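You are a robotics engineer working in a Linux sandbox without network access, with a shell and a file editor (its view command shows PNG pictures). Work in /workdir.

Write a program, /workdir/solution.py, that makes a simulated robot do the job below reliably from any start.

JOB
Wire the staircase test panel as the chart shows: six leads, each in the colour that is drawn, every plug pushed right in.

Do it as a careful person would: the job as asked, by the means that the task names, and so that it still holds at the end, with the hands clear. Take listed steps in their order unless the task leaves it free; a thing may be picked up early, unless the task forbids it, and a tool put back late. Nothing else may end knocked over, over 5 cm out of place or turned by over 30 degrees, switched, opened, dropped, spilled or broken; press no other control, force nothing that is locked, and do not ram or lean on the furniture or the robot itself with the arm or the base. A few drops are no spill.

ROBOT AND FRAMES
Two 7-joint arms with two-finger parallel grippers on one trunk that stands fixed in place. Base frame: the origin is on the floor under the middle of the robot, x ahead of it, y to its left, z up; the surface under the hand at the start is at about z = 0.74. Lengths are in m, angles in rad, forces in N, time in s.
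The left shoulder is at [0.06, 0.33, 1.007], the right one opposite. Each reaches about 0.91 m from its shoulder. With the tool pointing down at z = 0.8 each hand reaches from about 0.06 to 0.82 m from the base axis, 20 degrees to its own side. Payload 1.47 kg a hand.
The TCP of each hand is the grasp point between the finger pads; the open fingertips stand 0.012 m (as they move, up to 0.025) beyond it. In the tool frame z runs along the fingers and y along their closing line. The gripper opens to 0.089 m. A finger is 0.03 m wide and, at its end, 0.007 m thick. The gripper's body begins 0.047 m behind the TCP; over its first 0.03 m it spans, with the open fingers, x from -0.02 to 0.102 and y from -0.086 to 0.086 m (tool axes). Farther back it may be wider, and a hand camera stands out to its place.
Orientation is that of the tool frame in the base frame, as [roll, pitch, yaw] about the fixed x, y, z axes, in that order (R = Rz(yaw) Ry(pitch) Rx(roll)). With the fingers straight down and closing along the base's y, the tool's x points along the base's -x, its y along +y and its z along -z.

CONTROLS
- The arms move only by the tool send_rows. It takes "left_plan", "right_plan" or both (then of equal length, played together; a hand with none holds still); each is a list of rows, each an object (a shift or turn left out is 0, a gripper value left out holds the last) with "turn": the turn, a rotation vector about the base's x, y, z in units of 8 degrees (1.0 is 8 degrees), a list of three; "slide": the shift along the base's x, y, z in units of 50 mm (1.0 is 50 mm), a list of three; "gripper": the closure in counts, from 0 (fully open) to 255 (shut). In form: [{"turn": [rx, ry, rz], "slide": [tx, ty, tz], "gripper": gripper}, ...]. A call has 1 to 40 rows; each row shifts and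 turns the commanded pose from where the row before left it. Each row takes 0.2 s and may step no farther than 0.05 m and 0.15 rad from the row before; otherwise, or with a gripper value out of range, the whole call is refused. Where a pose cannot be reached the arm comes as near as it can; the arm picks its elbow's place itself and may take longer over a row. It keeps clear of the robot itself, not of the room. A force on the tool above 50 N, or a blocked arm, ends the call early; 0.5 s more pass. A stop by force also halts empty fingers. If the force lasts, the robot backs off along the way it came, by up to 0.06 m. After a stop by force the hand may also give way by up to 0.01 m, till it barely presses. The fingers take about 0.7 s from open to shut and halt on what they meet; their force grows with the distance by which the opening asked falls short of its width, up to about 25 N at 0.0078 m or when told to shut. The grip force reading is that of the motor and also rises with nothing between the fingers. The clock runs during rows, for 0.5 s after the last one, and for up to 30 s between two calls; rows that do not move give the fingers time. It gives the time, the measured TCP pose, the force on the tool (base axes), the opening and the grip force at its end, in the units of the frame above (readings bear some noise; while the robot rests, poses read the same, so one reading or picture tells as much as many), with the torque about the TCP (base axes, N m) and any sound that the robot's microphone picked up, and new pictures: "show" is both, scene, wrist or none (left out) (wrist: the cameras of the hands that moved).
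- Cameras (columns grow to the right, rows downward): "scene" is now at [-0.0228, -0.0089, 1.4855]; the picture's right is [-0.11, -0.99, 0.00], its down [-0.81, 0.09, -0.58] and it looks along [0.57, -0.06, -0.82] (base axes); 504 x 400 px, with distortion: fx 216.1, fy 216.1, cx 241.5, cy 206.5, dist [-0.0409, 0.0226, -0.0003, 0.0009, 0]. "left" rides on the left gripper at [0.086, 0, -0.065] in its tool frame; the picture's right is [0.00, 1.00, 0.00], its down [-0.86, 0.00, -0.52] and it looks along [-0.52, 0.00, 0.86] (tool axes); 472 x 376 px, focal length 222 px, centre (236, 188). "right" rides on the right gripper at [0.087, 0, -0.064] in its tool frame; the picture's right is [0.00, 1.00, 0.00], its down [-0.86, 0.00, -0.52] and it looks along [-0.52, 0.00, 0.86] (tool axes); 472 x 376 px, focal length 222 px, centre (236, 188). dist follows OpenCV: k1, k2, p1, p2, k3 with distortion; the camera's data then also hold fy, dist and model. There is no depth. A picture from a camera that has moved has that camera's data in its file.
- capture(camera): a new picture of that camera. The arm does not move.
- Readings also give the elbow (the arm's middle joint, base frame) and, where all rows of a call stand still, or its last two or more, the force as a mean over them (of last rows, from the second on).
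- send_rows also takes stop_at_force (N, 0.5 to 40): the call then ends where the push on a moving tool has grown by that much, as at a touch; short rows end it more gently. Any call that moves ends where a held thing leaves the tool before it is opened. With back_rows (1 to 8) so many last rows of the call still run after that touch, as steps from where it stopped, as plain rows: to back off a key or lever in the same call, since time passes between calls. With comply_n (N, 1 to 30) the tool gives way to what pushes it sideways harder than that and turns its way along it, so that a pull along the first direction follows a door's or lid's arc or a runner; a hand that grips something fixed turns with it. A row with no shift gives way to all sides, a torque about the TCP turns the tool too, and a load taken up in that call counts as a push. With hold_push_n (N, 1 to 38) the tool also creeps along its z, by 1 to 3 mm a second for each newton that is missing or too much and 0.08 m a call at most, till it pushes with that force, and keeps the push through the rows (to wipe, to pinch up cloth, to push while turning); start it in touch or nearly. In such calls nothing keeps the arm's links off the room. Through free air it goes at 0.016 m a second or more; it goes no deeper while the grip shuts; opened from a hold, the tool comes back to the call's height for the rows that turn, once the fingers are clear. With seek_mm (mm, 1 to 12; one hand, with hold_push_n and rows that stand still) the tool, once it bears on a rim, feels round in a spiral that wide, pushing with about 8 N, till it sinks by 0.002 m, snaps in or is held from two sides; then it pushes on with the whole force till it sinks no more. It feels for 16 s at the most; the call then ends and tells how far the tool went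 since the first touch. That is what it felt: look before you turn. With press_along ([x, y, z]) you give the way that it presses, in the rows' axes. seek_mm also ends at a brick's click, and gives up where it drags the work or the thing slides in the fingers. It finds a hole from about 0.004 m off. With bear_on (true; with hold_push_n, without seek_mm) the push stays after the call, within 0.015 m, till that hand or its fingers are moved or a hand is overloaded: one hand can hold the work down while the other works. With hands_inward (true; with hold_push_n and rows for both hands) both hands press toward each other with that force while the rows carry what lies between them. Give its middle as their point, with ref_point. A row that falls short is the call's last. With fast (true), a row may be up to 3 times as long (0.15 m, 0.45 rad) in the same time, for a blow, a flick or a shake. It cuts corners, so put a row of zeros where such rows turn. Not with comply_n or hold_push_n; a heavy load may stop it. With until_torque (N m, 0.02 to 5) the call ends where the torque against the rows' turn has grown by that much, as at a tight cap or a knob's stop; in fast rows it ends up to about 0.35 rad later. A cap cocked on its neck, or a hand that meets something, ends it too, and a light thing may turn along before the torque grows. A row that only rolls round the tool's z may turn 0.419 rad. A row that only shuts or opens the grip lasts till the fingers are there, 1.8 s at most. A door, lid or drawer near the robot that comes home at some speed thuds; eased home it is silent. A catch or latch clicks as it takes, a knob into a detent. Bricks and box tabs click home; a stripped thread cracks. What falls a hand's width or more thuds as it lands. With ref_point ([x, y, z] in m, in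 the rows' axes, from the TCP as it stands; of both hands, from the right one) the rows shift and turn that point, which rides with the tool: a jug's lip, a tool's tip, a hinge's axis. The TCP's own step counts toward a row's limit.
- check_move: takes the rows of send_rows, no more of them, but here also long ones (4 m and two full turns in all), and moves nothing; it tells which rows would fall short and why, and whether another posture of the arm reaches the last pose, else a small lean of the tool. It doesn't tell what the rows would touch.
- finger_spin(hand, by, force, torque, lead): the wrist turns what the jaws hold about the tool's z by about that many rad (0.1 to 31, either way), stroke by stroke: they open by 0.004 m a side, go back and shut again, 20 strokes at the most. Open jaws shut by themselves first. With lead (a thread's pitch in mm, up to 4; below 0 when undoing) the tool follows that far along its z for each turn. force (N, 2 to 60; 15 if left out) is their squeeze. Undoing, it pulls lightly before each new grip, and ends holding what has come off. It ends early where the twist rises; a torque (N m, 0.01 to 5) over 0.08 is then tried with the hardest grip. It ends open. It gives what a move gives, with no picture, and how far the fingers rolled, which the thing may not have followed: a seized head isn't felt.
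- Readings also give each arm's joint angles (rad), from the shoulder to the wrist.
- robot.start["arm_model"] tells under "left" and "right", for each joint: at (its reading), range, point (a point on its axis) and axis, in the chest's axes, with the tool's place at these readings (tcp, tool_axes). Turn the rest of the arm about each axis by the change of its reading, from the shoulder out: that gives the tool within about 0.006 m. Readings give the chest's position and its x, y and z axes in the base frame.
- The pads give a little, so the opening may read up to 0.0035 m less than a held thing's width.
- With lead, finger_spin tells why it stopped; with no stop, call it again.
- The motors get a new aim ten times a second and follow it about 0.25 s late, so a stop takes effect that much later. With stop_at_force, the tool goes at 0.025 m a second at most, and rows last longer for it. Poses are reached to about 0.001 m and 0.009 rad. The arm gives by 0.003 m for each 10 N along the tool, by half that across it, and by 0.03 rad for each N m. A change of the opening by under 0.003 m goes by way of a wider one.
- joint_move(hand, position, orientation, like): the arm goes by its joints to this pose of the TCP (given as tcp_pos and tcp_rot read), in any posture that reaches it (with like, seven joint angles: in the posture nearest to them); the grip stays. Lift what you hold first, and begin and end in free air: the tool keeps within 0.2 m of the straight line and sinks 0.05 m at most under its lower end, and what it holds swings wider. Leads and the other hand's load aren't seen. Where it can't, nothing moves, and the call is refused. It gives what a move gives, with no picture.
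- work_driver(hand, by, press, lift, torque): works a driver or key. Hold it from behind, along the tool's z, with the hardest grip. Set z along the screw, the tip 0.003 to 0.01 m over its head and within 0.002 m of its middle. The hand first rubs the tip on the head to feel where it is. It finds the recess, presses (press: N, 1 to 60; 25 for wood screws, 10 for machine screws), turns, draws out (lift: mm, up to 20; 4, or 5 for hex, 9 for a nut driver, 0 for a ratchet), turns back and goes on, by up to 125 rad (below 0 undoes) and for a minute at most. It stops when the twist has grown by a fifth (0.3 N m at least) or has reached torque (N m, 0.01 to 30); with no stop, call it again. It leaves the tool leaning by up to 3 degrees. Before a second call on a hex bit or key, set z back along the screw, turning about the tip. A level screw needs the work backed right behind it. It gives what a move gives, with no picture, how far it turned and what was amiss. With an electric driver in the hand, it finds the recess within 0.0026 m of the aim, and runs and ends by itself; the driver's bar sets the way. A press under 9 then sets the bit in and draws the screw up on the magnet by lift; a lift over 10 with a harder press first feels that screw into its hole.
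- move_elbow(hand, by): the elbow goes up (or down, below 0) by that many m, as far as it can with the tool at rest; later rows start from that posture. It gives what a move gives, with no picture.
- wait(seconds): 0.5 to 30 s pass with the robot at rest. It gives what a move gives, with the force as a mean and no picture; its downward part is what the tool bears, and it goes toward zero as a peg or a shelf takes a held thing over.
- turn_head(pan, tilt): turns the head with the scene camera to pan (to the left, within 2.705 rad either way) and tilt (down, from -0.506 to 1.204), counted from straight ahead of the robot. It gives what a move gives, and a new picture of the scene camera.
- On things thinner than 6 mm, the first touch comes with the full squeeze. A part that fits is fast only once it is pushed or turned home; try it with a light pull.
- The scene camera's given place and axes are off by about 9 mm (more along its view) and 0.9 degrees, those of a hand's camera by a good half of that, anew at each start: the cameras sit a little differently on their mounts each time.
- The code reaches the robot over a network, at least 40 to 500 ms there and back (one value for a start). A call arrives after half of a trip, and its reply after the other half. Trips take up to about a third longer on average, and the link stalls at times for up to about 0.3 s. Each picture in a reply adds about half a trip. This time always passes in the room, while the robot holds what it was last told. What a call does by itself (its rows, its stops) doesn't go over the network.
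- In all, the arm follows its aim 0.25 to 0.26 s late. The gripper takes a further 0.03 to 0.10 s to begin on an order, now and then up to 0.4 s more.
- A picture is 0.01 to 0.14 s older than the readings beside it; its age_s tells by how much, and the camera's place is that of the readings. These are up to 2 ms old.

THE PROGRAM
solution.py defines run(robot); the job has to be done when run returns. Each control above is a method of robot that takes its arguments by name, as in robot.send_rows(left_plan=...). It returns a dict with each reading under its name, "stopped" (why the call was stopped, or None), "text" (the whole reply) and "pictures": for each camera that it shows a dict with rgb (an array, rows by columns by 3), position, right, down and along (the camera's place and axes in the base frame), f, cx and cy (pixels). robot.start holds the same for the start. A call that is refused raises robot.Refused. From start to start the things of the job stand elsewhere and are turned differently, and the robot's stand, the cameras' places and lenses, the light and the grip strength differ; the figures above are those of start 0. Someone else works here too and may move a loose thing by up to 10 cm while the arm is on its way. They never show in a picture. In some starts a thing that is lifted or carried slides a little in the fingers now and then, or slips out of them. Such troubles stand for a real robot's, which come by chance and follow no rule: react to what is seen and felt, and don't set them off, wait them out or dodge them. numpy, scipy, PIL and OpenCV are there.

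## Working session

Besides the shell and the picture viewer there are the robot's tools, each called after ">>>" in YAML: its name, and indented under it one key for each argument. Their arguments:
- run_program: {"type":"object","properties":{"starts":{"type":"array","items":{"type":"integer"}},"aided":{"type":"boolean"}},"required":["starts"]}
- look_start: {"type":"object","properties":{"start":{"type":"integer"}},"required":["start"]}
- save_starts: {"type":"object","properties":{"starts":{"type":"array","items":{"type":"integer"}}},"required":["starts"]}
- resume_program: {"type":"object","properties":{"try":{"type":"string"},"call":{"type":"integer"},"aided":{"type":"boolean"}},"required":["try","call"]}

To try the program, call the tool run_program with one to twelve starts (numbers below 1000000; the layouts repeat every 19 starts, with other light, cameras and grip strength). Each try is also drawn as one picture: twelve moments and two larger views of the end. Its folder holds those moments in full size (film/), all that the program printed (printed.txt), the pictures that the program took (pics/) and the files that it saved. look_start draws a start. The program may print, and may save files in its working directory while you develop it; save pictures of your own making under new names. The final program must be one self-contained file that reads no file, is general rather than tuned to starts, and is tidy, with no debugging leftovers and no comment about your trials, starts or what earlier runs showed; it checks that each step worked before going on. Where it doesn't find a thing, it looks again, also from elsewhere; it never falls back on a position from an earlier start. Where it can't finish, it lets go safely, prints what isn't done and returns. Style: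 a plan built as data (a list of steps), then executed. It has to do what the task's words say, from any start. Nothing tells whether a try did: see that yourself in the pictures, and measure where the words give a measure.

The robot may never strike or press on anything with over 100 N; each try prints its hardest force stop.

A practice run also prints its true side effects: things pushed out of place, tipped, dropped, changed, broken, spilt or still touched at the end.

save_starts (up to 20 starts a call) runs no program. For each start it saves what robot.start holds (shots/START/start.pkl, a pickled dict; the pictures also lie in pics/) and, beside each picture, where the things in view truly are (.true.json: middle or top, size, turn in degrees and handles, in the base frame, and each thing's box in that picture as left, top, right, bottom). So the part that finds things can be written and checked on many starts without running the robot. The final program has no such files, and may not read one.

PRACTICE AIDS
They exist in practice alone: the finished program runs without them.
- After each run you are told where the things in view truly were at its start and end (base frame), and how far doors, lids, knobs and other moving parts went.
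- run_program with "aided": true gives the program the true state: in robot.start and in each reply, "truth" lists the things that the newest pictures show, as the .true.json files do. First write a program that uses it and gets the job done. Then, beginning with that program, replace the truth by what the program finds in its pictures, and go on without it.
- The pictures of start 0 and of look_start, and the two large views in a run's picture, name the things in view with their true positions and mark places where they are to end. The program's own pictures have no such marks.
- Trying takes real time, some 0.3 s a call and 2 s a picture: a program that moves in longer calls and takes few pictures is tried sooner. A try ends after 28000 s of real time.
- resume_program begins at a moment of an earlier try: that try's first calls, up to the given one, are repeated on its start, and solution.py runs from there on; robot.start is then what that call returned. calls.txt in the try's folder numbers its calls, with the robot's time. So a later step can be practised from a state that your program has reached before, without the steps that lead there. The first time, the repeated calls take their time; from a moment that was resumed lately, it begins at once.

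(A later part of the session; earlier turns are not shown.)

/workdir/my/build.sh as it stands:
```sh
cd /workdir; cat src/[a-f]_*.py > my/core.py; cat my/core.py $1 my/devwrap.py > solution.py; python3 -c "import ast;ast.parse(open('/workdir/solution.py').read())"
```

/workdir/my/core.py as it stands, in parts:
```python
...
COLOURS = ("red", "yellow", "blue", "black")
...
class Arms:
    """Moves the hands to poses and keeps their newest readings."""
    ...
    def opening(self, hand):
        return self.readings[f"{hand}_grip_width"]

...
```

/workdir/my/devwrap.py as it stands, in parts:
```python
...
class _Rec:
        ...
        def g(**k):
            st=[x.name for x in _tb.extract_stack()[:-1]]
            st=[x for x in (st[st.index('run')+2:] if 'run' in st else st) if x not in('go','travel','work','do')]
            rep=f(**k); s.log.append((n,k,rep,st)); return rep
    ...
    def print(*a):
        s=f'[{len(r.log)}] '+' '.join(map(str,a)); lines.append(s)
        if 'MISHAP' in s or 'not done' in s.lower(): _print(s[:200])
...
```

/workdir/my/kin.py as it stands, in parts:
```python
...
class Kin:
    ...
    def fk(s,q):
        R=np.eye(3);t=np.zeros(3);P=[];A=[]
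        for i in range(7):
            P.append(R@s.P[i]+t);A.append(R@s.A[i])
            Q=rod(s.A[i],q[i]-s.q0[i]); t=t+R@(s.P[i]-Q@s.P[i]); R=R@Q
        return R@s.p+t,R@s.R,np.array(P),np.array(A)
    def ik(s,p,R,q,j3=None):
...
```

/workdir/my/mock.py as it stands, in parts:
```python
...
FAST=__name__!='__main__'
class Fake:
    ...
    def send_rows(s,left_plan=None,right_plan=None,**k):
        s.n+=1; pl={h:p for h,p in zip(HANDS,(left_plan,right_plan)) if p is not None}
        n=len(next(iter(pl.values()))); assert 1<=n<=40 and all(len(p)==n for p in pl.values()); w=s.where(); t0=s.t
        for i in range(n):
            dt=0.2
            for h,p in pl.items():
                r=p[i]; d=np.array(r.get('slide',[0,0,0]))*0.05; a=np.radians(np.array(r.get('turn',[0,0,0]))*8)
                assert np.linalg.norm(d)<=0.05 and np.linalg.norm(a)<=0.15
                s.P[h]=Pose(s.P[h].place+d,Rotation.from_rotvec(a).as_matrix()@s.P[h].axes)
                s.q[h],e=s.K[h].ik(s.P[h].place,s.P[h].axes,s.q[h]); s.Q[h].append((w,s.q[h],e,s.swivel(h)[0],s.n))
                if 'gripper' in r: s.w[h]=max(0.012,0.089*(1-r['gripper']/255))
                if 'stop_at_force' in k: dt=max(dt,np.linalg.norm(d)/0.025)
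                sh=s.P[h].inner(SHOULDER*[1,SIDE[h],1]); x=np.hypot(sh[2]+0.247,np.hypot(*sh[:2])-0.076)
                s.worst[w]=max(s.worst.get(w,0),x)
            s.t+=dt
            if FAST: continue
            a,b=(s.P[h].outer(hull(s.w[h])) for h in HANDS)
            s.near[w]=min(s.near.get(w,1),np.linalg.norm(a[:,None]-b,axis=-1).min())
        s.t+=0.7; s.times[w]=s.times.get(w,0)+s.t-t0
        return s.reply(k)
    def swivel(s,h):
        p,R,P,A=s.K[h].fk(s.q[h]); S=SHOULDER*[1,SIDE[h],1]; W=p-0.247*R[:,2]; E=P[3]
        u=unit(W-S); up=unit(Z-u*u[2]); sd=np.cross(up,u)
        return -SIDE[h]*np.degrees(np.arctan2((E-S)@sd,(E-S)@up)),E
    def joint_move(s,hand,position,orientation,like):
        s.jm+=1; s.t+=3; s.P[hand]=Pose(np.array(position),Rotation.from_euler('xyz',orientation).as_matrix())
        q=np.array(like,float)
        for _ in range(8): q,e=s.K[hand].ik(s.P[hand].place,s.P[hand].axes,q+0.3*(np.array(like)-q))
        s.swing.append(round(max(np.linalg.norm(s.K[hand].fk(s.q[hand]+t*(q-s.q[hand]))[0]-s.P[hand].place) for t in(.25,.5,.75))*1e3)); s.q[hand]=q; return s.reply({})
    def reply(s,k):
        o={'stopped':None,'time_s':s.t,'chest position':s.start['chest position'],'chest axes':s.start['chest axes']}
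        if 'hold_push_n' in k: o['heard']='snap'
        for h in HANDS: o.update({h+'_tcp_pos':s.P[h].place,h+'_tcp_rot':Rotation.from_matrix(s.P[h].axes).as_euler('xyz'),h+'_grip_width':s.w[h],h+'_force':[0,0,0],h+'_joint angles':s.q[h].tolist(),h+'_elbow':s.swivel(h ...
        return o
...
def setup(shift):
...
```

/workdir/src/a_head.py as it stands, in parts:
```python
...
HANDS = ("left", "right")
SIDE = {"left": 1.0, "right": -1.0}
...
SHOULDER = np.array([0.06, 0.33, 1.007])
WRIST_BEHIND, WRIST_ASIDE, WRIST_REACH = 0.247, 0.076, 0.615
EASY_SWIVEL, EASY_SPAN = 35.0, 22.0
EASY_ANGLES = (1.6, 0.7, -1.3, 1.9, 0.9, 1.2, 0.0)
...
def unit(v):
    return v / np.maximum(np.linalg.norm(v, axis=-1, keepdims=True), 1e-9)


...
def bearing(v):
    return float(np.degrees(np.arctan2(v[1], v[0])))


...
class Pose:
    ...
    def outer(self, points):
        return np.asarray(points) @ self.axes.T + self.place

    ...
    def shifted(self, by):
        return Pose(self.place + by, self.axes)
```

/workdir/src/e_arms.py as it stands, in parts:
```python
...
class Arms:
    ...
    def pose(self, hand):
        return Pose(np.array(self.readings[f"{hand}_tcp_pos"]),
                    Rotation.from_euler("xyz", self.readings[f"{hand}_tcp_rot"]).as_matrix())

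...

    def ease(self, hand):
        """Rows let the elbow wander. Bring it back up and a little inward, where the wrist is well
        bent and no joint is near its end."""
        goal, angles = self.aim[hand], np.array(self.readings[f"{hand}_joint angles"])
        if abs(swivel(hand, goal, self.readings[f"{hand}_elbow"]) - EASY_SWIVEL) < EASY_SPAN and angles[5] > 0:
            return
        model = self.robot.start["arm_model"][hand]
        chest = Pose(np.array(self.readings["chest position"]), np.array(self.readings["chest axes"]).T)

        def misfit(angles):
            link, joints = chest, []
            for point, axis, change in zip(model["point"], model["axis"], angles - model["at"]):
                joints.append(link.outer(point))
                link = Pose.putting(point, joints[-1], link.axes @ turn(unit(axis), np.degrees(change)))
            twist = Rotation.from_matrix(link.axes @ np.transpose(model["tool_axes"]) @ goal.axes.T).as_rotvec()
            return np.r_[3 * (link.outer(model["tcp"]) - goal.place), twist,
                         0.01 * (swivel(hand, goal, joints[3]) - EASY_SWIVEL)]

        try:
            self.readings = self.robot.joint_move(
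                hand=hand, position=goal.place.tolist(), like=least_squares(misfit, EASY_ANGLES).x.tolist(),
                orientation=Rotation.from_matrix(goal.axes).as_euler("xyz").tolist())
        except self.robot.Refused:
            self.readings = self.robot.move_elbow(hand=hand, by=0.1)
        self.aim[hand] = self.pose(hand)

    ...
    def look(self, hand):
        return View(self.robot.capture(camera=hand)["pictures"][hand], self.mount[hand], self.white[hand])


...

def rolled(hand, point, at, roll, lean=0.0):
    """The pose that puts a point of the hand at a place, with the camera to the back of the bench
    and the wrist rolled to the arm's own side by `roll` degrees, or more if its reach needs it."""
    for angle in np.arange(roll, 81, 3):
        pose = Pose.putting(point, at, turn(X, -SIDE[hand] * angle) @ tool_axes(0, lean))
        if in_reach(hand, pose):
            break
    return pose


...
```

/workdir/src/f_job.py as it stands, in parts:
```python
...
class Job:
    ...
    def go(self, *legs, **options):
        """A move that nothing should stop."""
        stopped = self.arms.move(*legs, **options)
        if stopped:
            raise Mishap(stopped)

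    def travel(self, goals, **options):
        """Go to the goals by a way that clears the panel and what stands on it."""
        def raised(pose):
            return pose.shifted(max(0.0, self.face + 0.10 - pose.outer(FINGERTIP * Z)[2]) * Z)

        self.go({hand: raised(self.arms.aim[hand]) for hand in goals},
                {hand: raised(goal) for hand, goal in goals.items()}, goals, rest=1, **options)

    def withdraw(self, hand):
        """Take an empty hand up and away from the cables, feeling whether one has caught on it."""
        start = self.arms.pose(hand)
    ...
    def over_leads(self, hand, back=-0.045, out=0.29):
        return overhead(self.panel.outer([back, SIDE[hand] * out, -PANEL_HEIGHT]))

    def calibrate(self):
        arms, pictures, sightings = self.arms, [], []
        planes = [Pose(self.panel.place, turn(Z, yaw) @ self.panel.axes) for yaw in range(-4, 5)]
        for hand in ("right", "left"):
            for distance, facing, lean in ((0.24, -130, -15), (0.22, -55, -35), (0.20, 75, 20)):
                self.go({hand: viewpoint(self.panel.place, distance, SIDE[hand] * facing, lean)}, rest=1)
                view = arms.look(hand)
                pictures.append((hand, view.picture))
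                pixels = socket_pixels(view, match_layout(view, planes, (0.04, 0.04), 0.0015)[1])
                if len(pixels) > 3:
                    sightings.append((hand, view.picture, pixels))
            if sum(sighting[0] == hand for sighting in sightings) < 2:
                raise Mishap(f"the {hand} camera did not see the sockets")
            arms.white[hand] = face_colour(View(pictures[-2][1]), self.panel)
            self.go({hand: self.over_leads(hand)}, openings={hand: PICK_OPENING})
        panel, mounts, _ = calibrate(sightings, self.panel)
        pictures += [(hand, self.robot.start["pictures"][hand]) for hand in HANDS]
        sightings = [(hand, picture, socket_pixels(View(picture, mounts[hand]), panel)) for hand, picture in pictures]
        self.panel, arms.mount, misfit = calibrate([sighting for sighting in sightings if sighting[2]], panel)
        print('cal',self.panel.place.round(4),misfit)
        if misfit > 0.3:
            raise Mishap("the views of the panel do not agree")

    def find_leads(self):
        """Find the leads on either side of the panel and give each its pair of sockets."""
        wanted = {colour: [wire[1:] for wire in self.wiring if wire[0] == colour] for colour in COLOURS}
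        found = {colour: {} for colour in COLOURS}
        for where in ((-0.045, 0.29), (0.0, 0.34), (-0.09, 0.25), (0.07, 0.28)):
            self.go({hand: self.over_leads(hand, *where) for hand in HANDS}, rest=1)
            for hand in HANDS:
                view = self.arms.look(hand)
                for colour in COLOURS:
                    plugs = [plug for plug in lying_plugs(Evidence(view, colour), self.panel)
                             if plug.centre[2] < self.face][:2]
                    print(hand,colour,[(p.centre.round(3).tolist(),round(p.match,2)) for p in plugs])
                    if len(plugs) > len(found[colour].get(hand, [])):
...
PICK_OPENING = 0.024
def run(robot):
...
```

```bash
cd /workdir; export OMP_NUM_THREADS=1 OPENBLAS_NUM_THREADS=1; python3 - <<'E'
p='src/e_arms.py'; s=open(p).read()
a=s.index('    def ease('); b=s.index('        model = self.robot.start')
s=s[:a]+'''    def ease(self, hand):
        """Rows let the elbow wander. Keep it leaning inward, where the wrist is well bent and no
        joint runs into its end."""
        hub, up, inward = elbow_circle(hand, self.aim[hand], self.readings[f"{hand}_elbow"])
        spoke = self.readings[f"{hand}_elbow"] - hub
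        swivel = bearing([spoke @ up, spoke @ inward])
        if swivel < 3 or self.readings[f"{hand}_joint angles"][5] < 0:
            self.reposture(hand)
        elif abs(swivel - EASY_SWIVEL) > EASY_SPAN:
            rise = np.linalg.norm(spoke) * np.cos(np.radians(EASY_SWIVEL)) * up[2] - spoke[2]
            self.readings = self.robot.move_elbow(hand=hand, by=float(rise))

    def reposture(self, hand):
        """Go by the joints into the easy posture for the hand's present pose."""
        goal = self.aim[hand]
'''+s[b:]
s=s.replace('''            return np.r_[3 * (link.outer(model["tcp"]) - goal.place), twist,
                         0.01 * (swivel(hand, goal, joints[3]) - EASY_SWIVEL)]''','''            hub, up, inward = elbow_circle(hand, goal, joints[3])
            wanted = up * np.cos(np.radians(EASY_SWIVEL)) + inward * np.sin(np.radians(EASY_SWIVEL))
            return np.r_[3 * (link.outer(model["tcp"]) - goal.place), twist, unit(joints[3] - hub) - wanted]''')
a=s.index('def swivel('); b=s.index('def rolled(')
s=s[:a]+'''def elbow_circle(hand, pose, elbow):
    """The middle of the circle on which the elbow can swing, and its upward and inward axes."""
    shoulder = SHOULDER * [1, SIDE[hand], 1]
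    line = unit(pose.outer(-WRIST_BEHIND * Z) - shoulder)
    left = unit(np.cross(Z, line))
    return shoulder + line * ((elbow - shoulder) @ line), np.cross(line, left), -SIDE[hand] * left


'''+s[b:]
open(p,'w').write(s)
p='src/f_job.py'; s=open(p).read()
s=s.replace('''        self.go({hand: raised(self.arms.aim[hand]) for hand in goals},
                {hand: raised(goal) for hand, goal in goals.items()}, goals, rest=1, **options)
''','''        self.go({hand: raised(self.arms.aim[hand]) for hand in goals},
                {hand: raised(goal) for hand, goal in goals.items()}, goals, rest=1, **options)
        for hand in goals:
            self.arms.ease(hand)
''')
s=s.replace('''        found = {colour: {} for colour in COLOURS}
''','''        found = {colour: {} for colour in COLOURS}
''')
s=s.replace('''            self.go({hand: self.over_leads(hand)}, openings={hand: PICK_OPENING})
''','''            self.go({hand: self.over_leads(hand).shifted(0.1 * Z)}, openings={hand: PICK_OPENING})
            arms.ease(hand)
''')
open(p,'w').write(s)
p='my/mock.py'; s=open(p).read()
s=s.replace("    def reply(s,k):","""    def move_elbow(s,hand,by):
        h=hand; K=s.K[h]; z=s.swivel(h)[1][2]+by; s.me+=1; s.t+=1.5
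        for _ in range(100):
            z0=s.swivel(h)[1][2]
            if (z-z0)*by<=0: break
            q=s.q[h]; pp,RR,P,A=K.fk(q); n=np.linalg.svd(np.r_[np.cross(A,pp-P).T,A.T])[2][-1]
            s.q[h]=q+0.01*n; d=s.swivel(h)[1][2]-z0
            s.q[h],_=K.ik(s.P[h].place,s.P[h].axes,q+0.03*n*np.sign(d*by))
        return s.reply({})
    def reply(s,k):""").replace("s.jm=0;","s.jm=0; s.me=0;")
open(p,'w').write(s)
E
sh my/build.sh; cd my; cat > t7.py <<'E'
from mock import *
for C.EASY_SWIVEL,C.EASY_SPAN in eval(sys.argv[1]):
  for shift in [(0,0),(-.05,0),(.1,.05),(0,.05)]:
    r,_=setup(shift); C.print=lambda *a:0
    C.run(r); print(C.EASY_SWIVEL,C.EASY_SPAN,shift,r.me,r.swing)
    for h in HANDS:
        r.Q[h]=[x for x in r.Q[h] if x[0] not in('calibrate','read_chart','find_leads')]
        Q=np.array([x[1] for x in r.Q[h]]); sw=np.array([x[3] for x in r.Q[h]]); j=Q[:,5].argmin()
        print(' ',h,np.abs(Q).max(0).round(1),sw.min().round(),sw.max().round(),{x[0] for x in r.Q[h] if x[2]>0.002} or '',Q[j,5].round(2),r.Q[h][sw.argmin()][0],r.Q[h][sw.argmax()][0])
E
(timeout 200 python3 -u t7.py [[55,18]] > a.txt & timeout 200 python3 -u t7.py [[62,18]] > b.txt; wait); cat a.txt b.txt | sed 's/np.float64//g'
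```

```text
55 18 (0, 0) 14 [186, 159]
  left [2.6 1.6 2.5 2.7 2.  1.7 2.5] 13.0 86.0  0.87 hand_over pick/locate
  right [2.3 1.3 2.6 2.7 2.1 2.5 2.7] 9.0 77.0  0.86 pick/locate insert/show
55 18 (-0.05, 0) 21 [204, 192]
  left [2.7 1.7 2.8 2.8 2.  1.9 2.5] 11.0 91.0  0.76 hand_over pick/locate
  right [2.7 1.5 2.8 2.8 2.1 2.7 2.7] -4.0 84.0  0.7 hand_over insert/show
55 18 (0.1, 0.05) 6 []
  left [2.2 1.3 2.1 2.4 1.9 1.8 2.5] 10.0 75.0  0.94 pick/locate pick/locate
  right [2.  1.3 2.2 2.4 2.1 2.2 2.4] 13.0 78.0  1.03 insert/show insert/withdraw
55 18 (0, 0.05) 16 [191, 176]
  left [2.6 1.6 2.5 2.7 2.  1.9 2.5] 11.0 86.0  0.83 hand_over pick/locate
  right [2.4 1.4 2.6 2.7 2.1 2.4 2.7] 13.0 77.0  0.77 hand_over/show pick/locate
62 18 (0, 0) 17 [190, 162]
  left [2.6 1.6 2.4 2.7 2.  1.9 2.5] 18.0 91.0  0.87 hand_over pick/locate
  right [2.3 1.5 2.5 2.7 2.1 2.7 2.7] 25.0 87.0  0.85 hand_over/show insert/show
62 18 (-0.05, 0) 18 [206, 195, 220]
  left [2.8 1.8 2.6 2.8 2.1 2.  2.6] 16.0 98.0  0.88 hand_over pick/locate
  right [2.6 1.7 2.7 2.9 2.2 2.9 2.8] -21.0 94.0  0.79 pick/locate insert/show
62 18 (0.1, 0.05) 5 []
  left [2.1 1.4 2.1 2.4 2.  1.9 2.5] 22.0 82.0  1.08 pick/locate pick/locate
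  right [1.9 1.4 2.1 2.4 2.1 2.2 2.5] 26.0 81.0  1.07 hand_over pick
62 18 (0, 0.05) 12 [195, 179]
  left [2.5 1.7 2.4 2.7 2.1 2.  2.6] 15.0 92.0  0.92 hand_over pick/locate
  right [2.3 1.4 2.4 2.7 2.1 2.2 2.7] 5.0 83.0  0.89 pick/locate hand_over/show
```

```bash
cd /workdir; export OMP_NUM_THREADS=1 OPENBLAS_NUM_THREADS=1; python3 - <<'E'
p='src/e_arms.py'; s=open(p).read()
a=s.index('        hub, up, inward = elbow_circle(hand, self.aim'); b=s.index('    def reposture')
s=s[:a]+'''        elbow = np.array(self.readings[f"{hand}_elbow"])
        swivel, wanted = easy_elbow(hand, self.aim[hand], elbow)
        if swivel < 3 or self.readings[f"{hand}_joint angles"][5] < 0:
            self.reposture(hand)
        elif np.linalg.norm(wanted - elbow) > ELBOW_SLACK:
            self.readings = self.robot.move_elbow(hand=hand, by=float(wanted[2] - elbow[2]))

'''+s[b:]
a=s.index('            hub, up, inward = elbow_circle(hand, goal'); b=s.index('        try:\n            self.readings = self.robot.joint_move')
s=s[:a]+'''            return np.r_[link.outer(model["tcp"]) - goal.place, twist, easy_elbow(hand, goal, joints[3])[1] - joints[3]]

'''+s[b:]
a=s.index('def elbow_circle('); b=s.index('def rolled(')
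s=s[:a]+'''def easy_elbow(hand, pose, elbow):
    """The elbow swings round the line from shoulder to wrist. Gives by how many degrees it leans
    inward now, and the place on its circle where it is best."""
    shoulder = SHOULDER * [1, SIDE[hand], 1]
    line = unit(pose.outer(-WRIST_BEHIND * Z) - shoulder)
    up, inward = unit(Z - line * line[2]), SIDE[hand] * unit(np.cross(line, Z))
    hub = shoulder + line * ((elbow - shoulder) @ line)
    leans = np.radians(np.arange(25, 61))[:, None]
    places = hub + np.linalg.norm(elbow - hub) * (np.cos(leans) * up + np.sin(leans) * inward)
    best = places[np.abs(SIDE[hand] * places[:, 1] - ELBOW_ASIDE).argmin()]
    return bearing([(elbow - hub) @ up, (elbow - hub) @ inward]), best


'''+s[b:]
open(p,'w').write(s)
p='src/a_head.py'; s=open(p).read()
s=s.replace("EASY_SWIVEL, EASY_SPAN = 35.0, 22.0","ELBOW_ASIDE, ELBOW_SLACK = 0.12, 0.08"); open(p,'w').write(s)
p='src/f_job.py'; s=open(p).read()
s=s.replace('''            self.go({hand: self.over_leads(hand).shifted(0.1 * Z)}, openings={hand: PICK_OPENING})
            arms.ease(hand)
''','''            self.travel({hand: self.over_leads(hand)}, openings={hand: PICK_OPENING})
''')
s=s.replace('''                view = arms.look(hand)
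                pictures.append''','''                view = arms.look(hand)
                arms.ease(hand)
                pictures.append''')
open(p,'w').write(s)
p='my/mock.py'; s=open(p).read()
s=s.replace("            if FAST: continue","            s.gap.append((s.arms_gap(),w))\n            if FAST: continue").replace("s.jm=0;","s.jm=0; s.gap=[];")
s=s.replace("    def reply(s,k):","""    def arms_gap(s):
        L=[]
        for h in HANDS:
            P=s.K[h].fk(s.q[h])[2]; t=np.linspace(0,1,8)[:,None]; S=SHOULDER*[1,SIDE[h],1]
            L.append(np.r_[S+t*(P[3]-S),P[3]+t*(P[5]-P[3])])
        return np.linalg.norm(L[0][:,None]-L[1],axis=-1).min()
    def reply(s,k):""")
open(p,'w').write(s)
E
sh my/build.sh; cd my; sed -i 's/C.EASY_SWIVEL,C.EASY_SPAN/C.ELBOW_ASIDE,C.ELBOW_SLACK/g; s/r.me,r.swing/r.me,r.swing,round(min(r.gap)[0],3),min(r.gap)[1]/' t7.py
(timeout 250 python3 -u t7.py [[.12,.08]] > a.txt & timeout 250 python3 -u t7.py [[.13,.065]] > b.txt; wait); cat a.txt b.txt | sed 's/np.float64//g'
```

```text
0.12 0.08 (0, 0) 23 [] 0.071 pick/locate
  left [2.7 1.4 2.6 2.7 1.9 1.7 2.4] 8.0 78.0  0.72 hand_over pick/locate
  right [2.4 1.4 2.5 2.7 2.  2.1 2.7] 20.0 80.0  0.82 hand_over/show pick/locate
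0.12 0.08 (-0.05, 0) 19 [71, 84] 0.043 pick/locate
  left [2.6 1.5 2.7 2.8 2.  1.7 2.4] -4.0 83.0  0.53 insert/carry pick/locate
  right [2.6 1.5 2.8 2.9 2.1 2.  2.8] 15.0 80.0  0.55 pick/locate pick/locate
0.12 0.08 (0.1, 0.05) 15 [] 0.143 pick
  left [2.2 1.3 2.1 2.4 1.9 1.8 2.5] 6.0 76.0  0.81 hand_over/show pick/locate
  right [2.1 1.3 2.1 2.4 1.9 2.  2.5] 10.0 77.0  0.91 hand_over/show pick/locate
0.12 0.08 (0, 0.05) 24 [] 0.079 hand_over
  left [2.7 1.5 2.5 2.7 1.9 1.8 2.5] 5.0 81.0  0.76 hand_over pick/locate
  right [2.5 1.4 2.7 2.7 2.1 2.1 2.7] 21.0 80.0  0.82 hand_over/show pick/locate
0.13 0.065 (0, 0) 29 [46, 151] 0.096 hand_over
  left [2.6 1.4 2.4 2.7 1.9 1.6 2.4] -42.0 75.0  0.58 pick/locate pick/locate
  right [2.4 1.4 2.6 2.7 2.  2.  2.7] 14.0 80.0  0.77 hand_over/show pick/locate
0.13 0.065 (-0.05, 0) 26 [67, 25, 192] 0.058 hand_over
  left [2.9 1.4 2.9 2.9 1.9 1.8 2.4] -17.0 72.0  0.53 insert/carry pick/locate
  right [2.6 1.4 2.7 2.9 2.1 2.1 2.8] -21.0 79.0  0.65 pick/locate pick/locate
0.13 0.065 (0.1, 0.05) 28 [53, 34] 0.15 pick/locate
  left [2.2 1.3 2.1 2.4 1.8 1.9 2.5] -23.0 78.0  0.73 pick/locate pick/locate
  right [2.2 1.3 2.2 2.4 1.9 2.  2.5] 2.0 75.0  0.88 hand_over/show pick/locate
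0.13 0.065 (0, 0.05) 28 [91] 0.102 hand_over
  left [2.6 1.4 2.5 2.7 1.9 1.7 2.4] -13.0 77.0  0.64 hand_over pick/locate
  right [2.6 1.4 2.5 2.7 2.  2.  2.7] 17.0 80.0  0.78 pick/locate pick/locate
```

```bash
cd /workdir/my; export OMP_NUM_THREADS=1 OPENBLAS_NUM_THREADS=1; cat > t8.py <<'E'
from mock import *
def ease(a,h):
    q=a.readings[h+'_joint angles']; g=a.aim[h]
    if (abs(q[2])>LIM and (a.opening(h)>0.015 or HELD)) or q[5]<0:
        az=-SIDE[h]*np.radians(bearing(g.outer(-.247*Z)-SHOULDER*[1,SIDE[h],1]))
        a.readings=a.robot.joint_move(hand=h,position=g.place,orientation=Rotation.from_matrix(g.axes).as_euler('xyz'),like=[az,0.2,0,q[3],0,1,az]); got.append((round(q[2],1),round(a.readings[h+'_joint angles'][2],1),a.robot.swing[-1]))
C.Arms.ease=ease
for LIM,HELD in eval(sys.argv[1]):
  for shift in [(0,0),(-.05,0),(.1,.05),(0,.05)]:
    r,_=setup(shift); C.print=lambda *a:0; got=[]
    C.run(r); print(LIM,HELD,shift,len(got),[g[2] for g in got],got[:4],round(min(r.gap)[0],3),min(r.gap)[1])
    for h in HANDS:
        Q=np.array([x[1] for x in r.Q[h]]); sw=np.array([x[3] for x in r.Q[h]]); j=Q[:,5].argmin()
        print(' ',h,np.abs(Q).max(0).round(1),sw.min().round(),sw.max().round(),{x[0] for x in r.Q[h] if x[2]>0.002} or '',{w:round(min(x[1][5] for x in r.Q[h] if x[0]==w),2) for w in {x[0] for x in r.Q[h] if x[1][5]<0.3 and 'grip' not in x[0]}})
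E
(timeout 250 python3 -u t8.py [[.9,0]] > a.txt & timeout 250 python3 -u t8.py [[.7,1]] > b.txt; wait); cat a.txt b.txt | sed 's/np.float64//g'
```

```text
0.9 0 (0, 0) 2 [8, 28] [(-1.0, 0.1, 8), (-0.9, -0.0, 28)] 0.279 pick
  left [1.6 1.1 1.3 2.8 1.4 1.3 2.4] -68.0 26.0  {'calibrate': (0.13)}
  right [1.6 1.1 1.6 2.8 1.7 1.7 2.5] -65.0 12.0  {}
0.9 0 (-0.05, 0) 2 [7, 35] [(-0.9, -0.0, 7), (-1.0, 0.0, 35)] 0.265 pick
  left [2.3 1.4 1.4 2.9 1.5 1.4 2.4] -78.0 36.0  {'hand_over': (0.28), 'calibrate': (0.03)}
  right [1.4 1.  1.6 3.  1.7 1.7 2.6] -58.0 15.0  {}
0.9 0 (0.1, 0.05) 3 [40, 42, 42] [(-1.0, -0.0, 40), (-1.0, -0.0, 42), (-1.4, 0.0, 42)] 0.268 hand_over/show
  left [1.5 1.  1.  2.5 1.3 1.5 2.5] -23.0 39.0  {}
  right [1.6 0.9 1.4 2.4 1.5 1.7 2.4] -24.0 34.0  {}
0.9 0 (0, 0.05) 3 [140, 30, 40] [(-2.6, -0.0, 140), (-1.0, 0.0, 30), (-1.0, 0.2, 40)] 0.262 pick/locate
  left [2.2 1.4 1.5 2.8 1.5 1.4 2.4] -81.0 34.0  {'calibrate': (0.12)}
  right [2.5 0.7 2.7 2.8 1.7 1.7 2.5] -27.0 32.0  {'hand_over': (0.2), 'pick/locate': (0.26), 'calibrate': (0.14)}
0.7 1 (0, 0) 6 [8, 28, 14, 21, 19, 16] [(-1.0, 0.1, 8), (-0.9, -0.0, 28), (-0.8, -0.0, 14), (0.8, -0.1, 21)] 0.277 hand_over/show
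  left [1.6 1.  1.3 2.8 1.4 1.3 2.4] -34.0 26.0  {'calibrate': (0.13)}
  right [1.4 0.8 1.  2.8 1.6 1.7 2.5] -35.0 26.0  {}
0.7 1 (-0.05, 0) 7 [7, 19, 4, 26, 26, 13, 10] [(-0.9, -0.0, 7), (-0.8, -0.0, 19), (0.7, 0.1, 4), (-0.9, -0.0, 26)] 0.276 hand_over
  left [1.4 1.  1.  2.9 1.5 1.5 2.4] -43.0 21.0  {'pick/locate': (0.21), 'calibrate': (0.03), 'hand_over': (0.16)}
  right [1.4 0.9 1.1 3.  1.7 1.7 2.6] -26.0 16.0  {}
0.7 1 (0.1, 0.05) 4 [34, 29, 12, 3] [(-0.7, 0.4, 34), (-0.7, 0.4, 29), (-1.1, 0.0, 12), (0.8, 0.1, 3)] 0.27 hand_over/show
  left [1.3 1.  0.9 2.5 1.3 1.5 2.5] -16.0 24.0  {'calibrate': (0.22)}
  right [1.5 0.9 1.1 2.5 1.4 1.6 2.4] -21.0 26.0  {}
0.7 1 (0, 0.05) 6 [11, 13, 11, 27, 12, 9] [(-0.8, 0.2, 11), (-0.8, 0.0, 13), (-0.7, -0.0, 11), (0.9, -0.0, 27)] 0.281 hand_over/show
  left [1.4 1.  1.4 2.8 1.3 1.4 2.4] -23.0 16.0  {'calibrate': (0.12)}
  right [1.4 0.9 0.9 2.8 1.6 1.7 2.5] -34.0 27.0  {'calibrate': (0.3)}
```

```bash
cd /workdir && wc -l src/*.py my/*.py && cat src/a_head.py src/b_panel.py
```

```text
    98 src/a_head.py
   133 src/b_panel.py
    72 src/c_chart.py
   124 src/d_plug.py
   162 src/e_arms.py
   398 src/f_job.py
    46 my/ba.py
    77 my/base.py
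   987 my/core.py
    30 my/devwrap.py
    19 my/exp1.py
   102 my/exp2.py
    17 my/exp3.py
     9 my/jq.py
     6 my/jt.py
    32 my/kin.py
     9 my/lg.py
   104 my/mock.py
    15 my/mont.py
     6 my/pm.py
    11 my/show.py
    18 my/t1.py
    11 my/t2.py
     7 my/t3.py
    19 my/t4.py
    23 my/t5.py
    21 my/t6.py
     9 my/t7.py
    23 my/t7b.py
    14 my/t8.py
  2602 total
"""Wire the staircase test panel as its chart shows.

The hand cameras are calibrated on the panel's sockets and the chart is read. Each lead is then
worked with both hands: the nearer hand (the giver) lifts a plug off the mat and passes it to the
other (the taker), which holds it from behind and pushes it into its socket. The plan is a list of
steps; when a step does not work out, the rest of the plan is made anew from the state of the leads.
"""
import copy
import itertools
from dataclasses import dataclass, field

import cv2
import numpy as np
from scipy.optimize import least_squares
from scipy.spatial.transform import Rotation

HANDS = ("left", "right")
SIDE = {"left": 1.0, "right": -1.0}
OTHER = {"left": "right", "right": "left"}
X, Y, Z = np.eye(3)

# The panel, in its own frame: origin in the middle of its face, x to the back, y to the left.
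SOCKETS = {
    "N": (-0.070, 0.140), "E": (-0.070, 0.090), "BELL": (-0.070, 0.035), "L": (-0.020, 0.140),
    "FUSE IN": (0.045, 0.140), "FUSE OUT": (0.045, 0.090),
    "DOWN C": (-0.005, 0.055), "DOWN 1": (0.045, 0.010), "DOWN 2": (-0.005, 0.010),
    "UP C": (-0.005, -0.140), "UP 1": (0.045, -0.095), "UP 2": (-0.005, -0.095),
    "LAMP N": (-0.070, -0.030), "LAMP L": (-0.070, -0.140),
}
LAYOUT = np.array([(x, y, 0.0) for x, y in SOCKETS.values()])
SOCKET_RADIUS = 0.0083
PANEL_HALF = np.array([0.100, 0.170])
PANEL_HEIGHT = 0.0395
ROUGH_FACE_LEVEL = 0.79
FITTINGS = [(-0.070, -0.085), (0.050, -0.137), (0.050, 0.049)]  # the lamp and the two switches
MAT_MIDDLE, MAT_HALF = np.array([0.025, 0.0]), np.array([0.16, 0.48])

# A plug, measured along its axis from the middle of its body.
BODY_RADIUS, BODY_HALF = 0.006, 0.015
PIN_RADIUS, PIN_END = 0.002, 0.032
SLEEVE_END = -0.026

# The gripper, in the tool frame.
FULL_OPENING = 0.089
FINGERTIP = 0.0238
CAMERA = np.array([0.086, 0.0, -0.065])
CAMERA_TILT = 31.0

# The arm.
SHOULDER = np.array([0.06, 0.33, 1.007])
WRIST_BEHIND, WRIST_ASIDE, WRIST_REACH = 0.247, 0.076, 0.615
ELBOW_ASIDE, ELBOW_SLACK = 0.12, 0.08
EASY_ANGLES = (1.6, 0.7, -1.3, 1.9, 0.9, 1.2, 0.0)


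class Mishap(Exception):
    """A step did not work out."""


# ---------------------------------------------------------------- geometry

def unit(v):
    return v / np.maximum(np.linalg.norm(v, axis=-1, keepdims=True), 1e-9)


def turn(axis, degrees):
    return Rotation.from_rotvec(np.radians(degrees) * axis).as_matrix()


def bearing(v):
    return float(np.degrees(np.arctan2(v[1], v[0])))


def tool_axes(facing, lean=0.0):
    """The tool pointing down with its camera toward the bearing `facing`, the wrist leaning
    toward the camera's side by `lean` degrees."""
    return turn(Z, facing) @ turn(Y, lean) @ np.diag([1.0, -1.0, -1.0])


@dataclass
class Pose:
    place: np.ndarray
    axes: np.ndarray

    @classmethod
    def putting(cls, point, at, axes):
        """The pose with these axes whose own `point` lies at `at`."""
        return cls(at - axes @ point, axes)

    def outer(self, points):
        return np.asarray(points) @ self.axes.T + self.place

    def inner(self, points):
        return (np.asarray(points) - self.place) @ self.axes

    def shifted(self, by):
        return Pose(self.place + by, self.axes)


# ---------------------------------------------------------------- pictures

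class View:
    """A picture and its camera; `mount` corrects the camera's given place and axes."""

    def __init__(self, picture, mount=np.zeros(6), white=np.ones(3)):
        self.picture = picture
        self.white = white
        given = Pose(np.array(picture["position"]),
                     np.array([picture[name] for name in ("right", "down", "along")]).T)
        self.pose = Pose(given.outer(mount[:3]), given.axes @ Rotation.from_rotvec(mount[3:]).as_matrix())
        self.focal = np.array([picture["f"], picture.get("fy", picture["f"])])
        self.centre = np.array([picture["cx"], picture["cy"]]) - 0.5

    @property
    def rgb(self):
        return (self.picture["rgb"] / self.white).astype(np.float32)

    def within(self, pose):
        """The same view in the frame of a pose."""
        view = copy.copy(self)
        view.pose = Pose(pose.inner(self.pose.place), pose.axes.T @ self.pose.axes)
        return view

    def project(self, points):
        local = self.pose.inner(points)
        flat = local[..., :2] / np.maximum(local[..., 2:], 1e-4)
        if "dist" in self.picture:
            k1, k2, _, _, k3 = self.picture["dist"]
            r2 = np.minimum((flat ** 2).sum(-1, keepdims=True), 2.5)
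            flat = flat * (1 + k1 * r2 + k2 * r2 ** 2 + k3 * r2 ** 3)
        return flat * self.focal + self.centre

    def on_level(self, pixels, level):
        """Where the rays of these pixels of a hand camera meet a level plane."""
        flat = (np.asarray(pixels) - self.centre) / self.focal
        rays = np.concatenate([flat, np.ones_like(flat[..., :1])], -1) @ self.pose.axes.T
        return self.pose.place + rays * (level - self.pose.place[2]) / np.minimum(rays[..., 2:], -1e-3)

    def sample(self, image, points, outside=np.nan):
        """The values of an image at a two-dimensional array of points."""
        pixels = np.clip(self.project(points), -10, 5000).astype(np.float32)
        return cv2.remap(image, pixels, None, cv2.INTER_LINEAR, borderValue=(outside,) * 4)


def disc(radius):
    span = np.arange(-int(radius), int(radius) + 1)
    return (np.hypot(*np.meshgrid(span, span)) <= radius).astype(np.uint8)


def match_layout(view, planes, reach, cell):
    """Find the pattern of the sockets as spots on one of the planes, within `reach` of its origin.
    Gives how well it matches and the pattern's pose."""
    span = np.ceil(np.asarray(reach) / cell).astype(int)
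    margin = np.ceil(PANEL_HALF / cell).astype(int)
    xs, ys = (np.arange(-n, n + 1) * cell for n in span + margin)
    grid = xs[:, None, None] * X + ys[None, :, None] * Y
    palest = view.rgb.min(-1)
    best = (-1.0, None)
    for plane in planes:
        flat = view.sample(palest, plane.outer(grid), 0.0)
        paper = cv2.morphologyEx(flat, cv2.MORPH_CLOSE, np.ones((int(0.03 / cell) | 1,) * 2, np.uint8))
        ink = (paper - flat) / (paper + 30)
        spots = cv2.GaussianBlur(ink, (0, 0), 0.004 / cell) - cv2.GaussianBlur(ink, (0, 0), 0.012 / cell)
        spots = np.sqrt(np.maximum(spots, 0))
        corners = np.rint(LAYOUT[:, :2] / cell).astype(int) + margin
        total = sum(spots[i:i + 2 * span[0] + 1, j:j + 2 * span[1] + 1] for i, j in corners) / len(corners)
        if total.max() > best[0]:
            offset = (np.array(np.unravel_index(total.argmax(), total.shape)) - span) * cell
            best = (float(total.max()), Pose(plane.outer([*offset, 0.0]), plane.axes))
    return best


def socket_centre(view, grey, guess):
    """The middle of the dark disc of a socket near `guess`, or None if its rim is not in plain view."""
    angles = np.linspace(0, 2 * np.pi, 40, endpoint=False)
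    spokes = np.stack([np.cos(angles), np.sin(angles), 0 * angles], -1)
    radii = np.arange(0.0045, 0.0135, 0.0002)
    centre = guess
    for slack in (0.002, 0.0008, 0.0004):
        profiles = view.sample(grey, centre + spokes[:, None] * radii[:, None])
        if np.isnan(profiles).any():
            return None
        dark, light = np.median(profiles[:, :8]), np.median(profiles[:, -8:])
        level = (dark + light) / 2
        rising = (profiles[:, :-1] < level) & (profiles[:, 1:] >= level)
        rows = np.flatnonzero(rising.any(1))
        if dark > 0.8 * light or len(rows) < 24:
            return None
        first = rising[rows].argmax(1)
        before, after = profiles[rows, first], profiles[rows, first + 1]
        excess = radii[first] + 0.0002 * (level - before) / (after - before) - SOCKET_RADIUS
        terms = np.c_[spokes[rows, :2], np.ones(len(rows))]
        weights = np.ones(len(rows))
        for _ in range(6):
            fit = np.linalg.lstsq(terms * weights[:, None], excess * weights, rcond=None)[0]
            weights = 1 / (1 + ((terms @ fit - excess) / slack) ** 2)
        centre = centre + [fit[0], fit[1], 0.0]
    return centre if (weights > 0.5).sum() >= 29 and abs(fit[2]) < 0.0007 else None


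def socket_pixels(view, panel):
    """The pixels of the sockets in plain view, by their index in the layout."""
    grey = view.rgb.mean(-1)
    centres = [socket_centre(view, grey, guess) for guess in panel.outer(LAYOUT)]
    return {i: view.project(centre) for i, centre in enumerate(centres) if centre is not None}


def calibrate(sightings, panel):
    """Fit the panel's pose and both cameras' mounts to sightings (hand, picture, socket pixels).
    Gives these and the typical misfit in pixels."""
    def unpack(v):
        return Pose(v[:3], turn(Z, np.degrees(v[3]))), dict(zip(HANDS, v[4:].reshape(2, 6)))

    def misfit(v):
        pose, mounts = unpack(v)
        parts = [View(picture, mounts[hand]).project(pose.outer(LAYOUT[list(pixels)])) - list(pixels.values())
                 for hand, picture, pixels in sightings]
        return np.r_[np.concatenate(parts).ravel(), 15 * v[4:]]

    start = np.r_[panel.place, np.radians(bearing(panel.axes[:, 0])), np.zeros(12)]
    fit = least_squares(misfit, least_squares(misfit, start).x, loss="soft_l1", f_scale=0.2)
    return *unpack(fit.x), float(np.median(np.abs(fit.fun)))


def face_colour(view, panel):
    """The tint of the panel's white face in this view."""
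    xs, ys = (np.linspace(-0.9, 0.9, 30) * half for half in PANEL_HALF)
    colours = view.sample(view.rgb, panel.outer(xs[:, None, None] * X + ys[None, :, None] * Y))
    colour = np.nanpercentile(colours.reshape(-1, 3), 60, axis=0)
    return colour / colour.mean()
```

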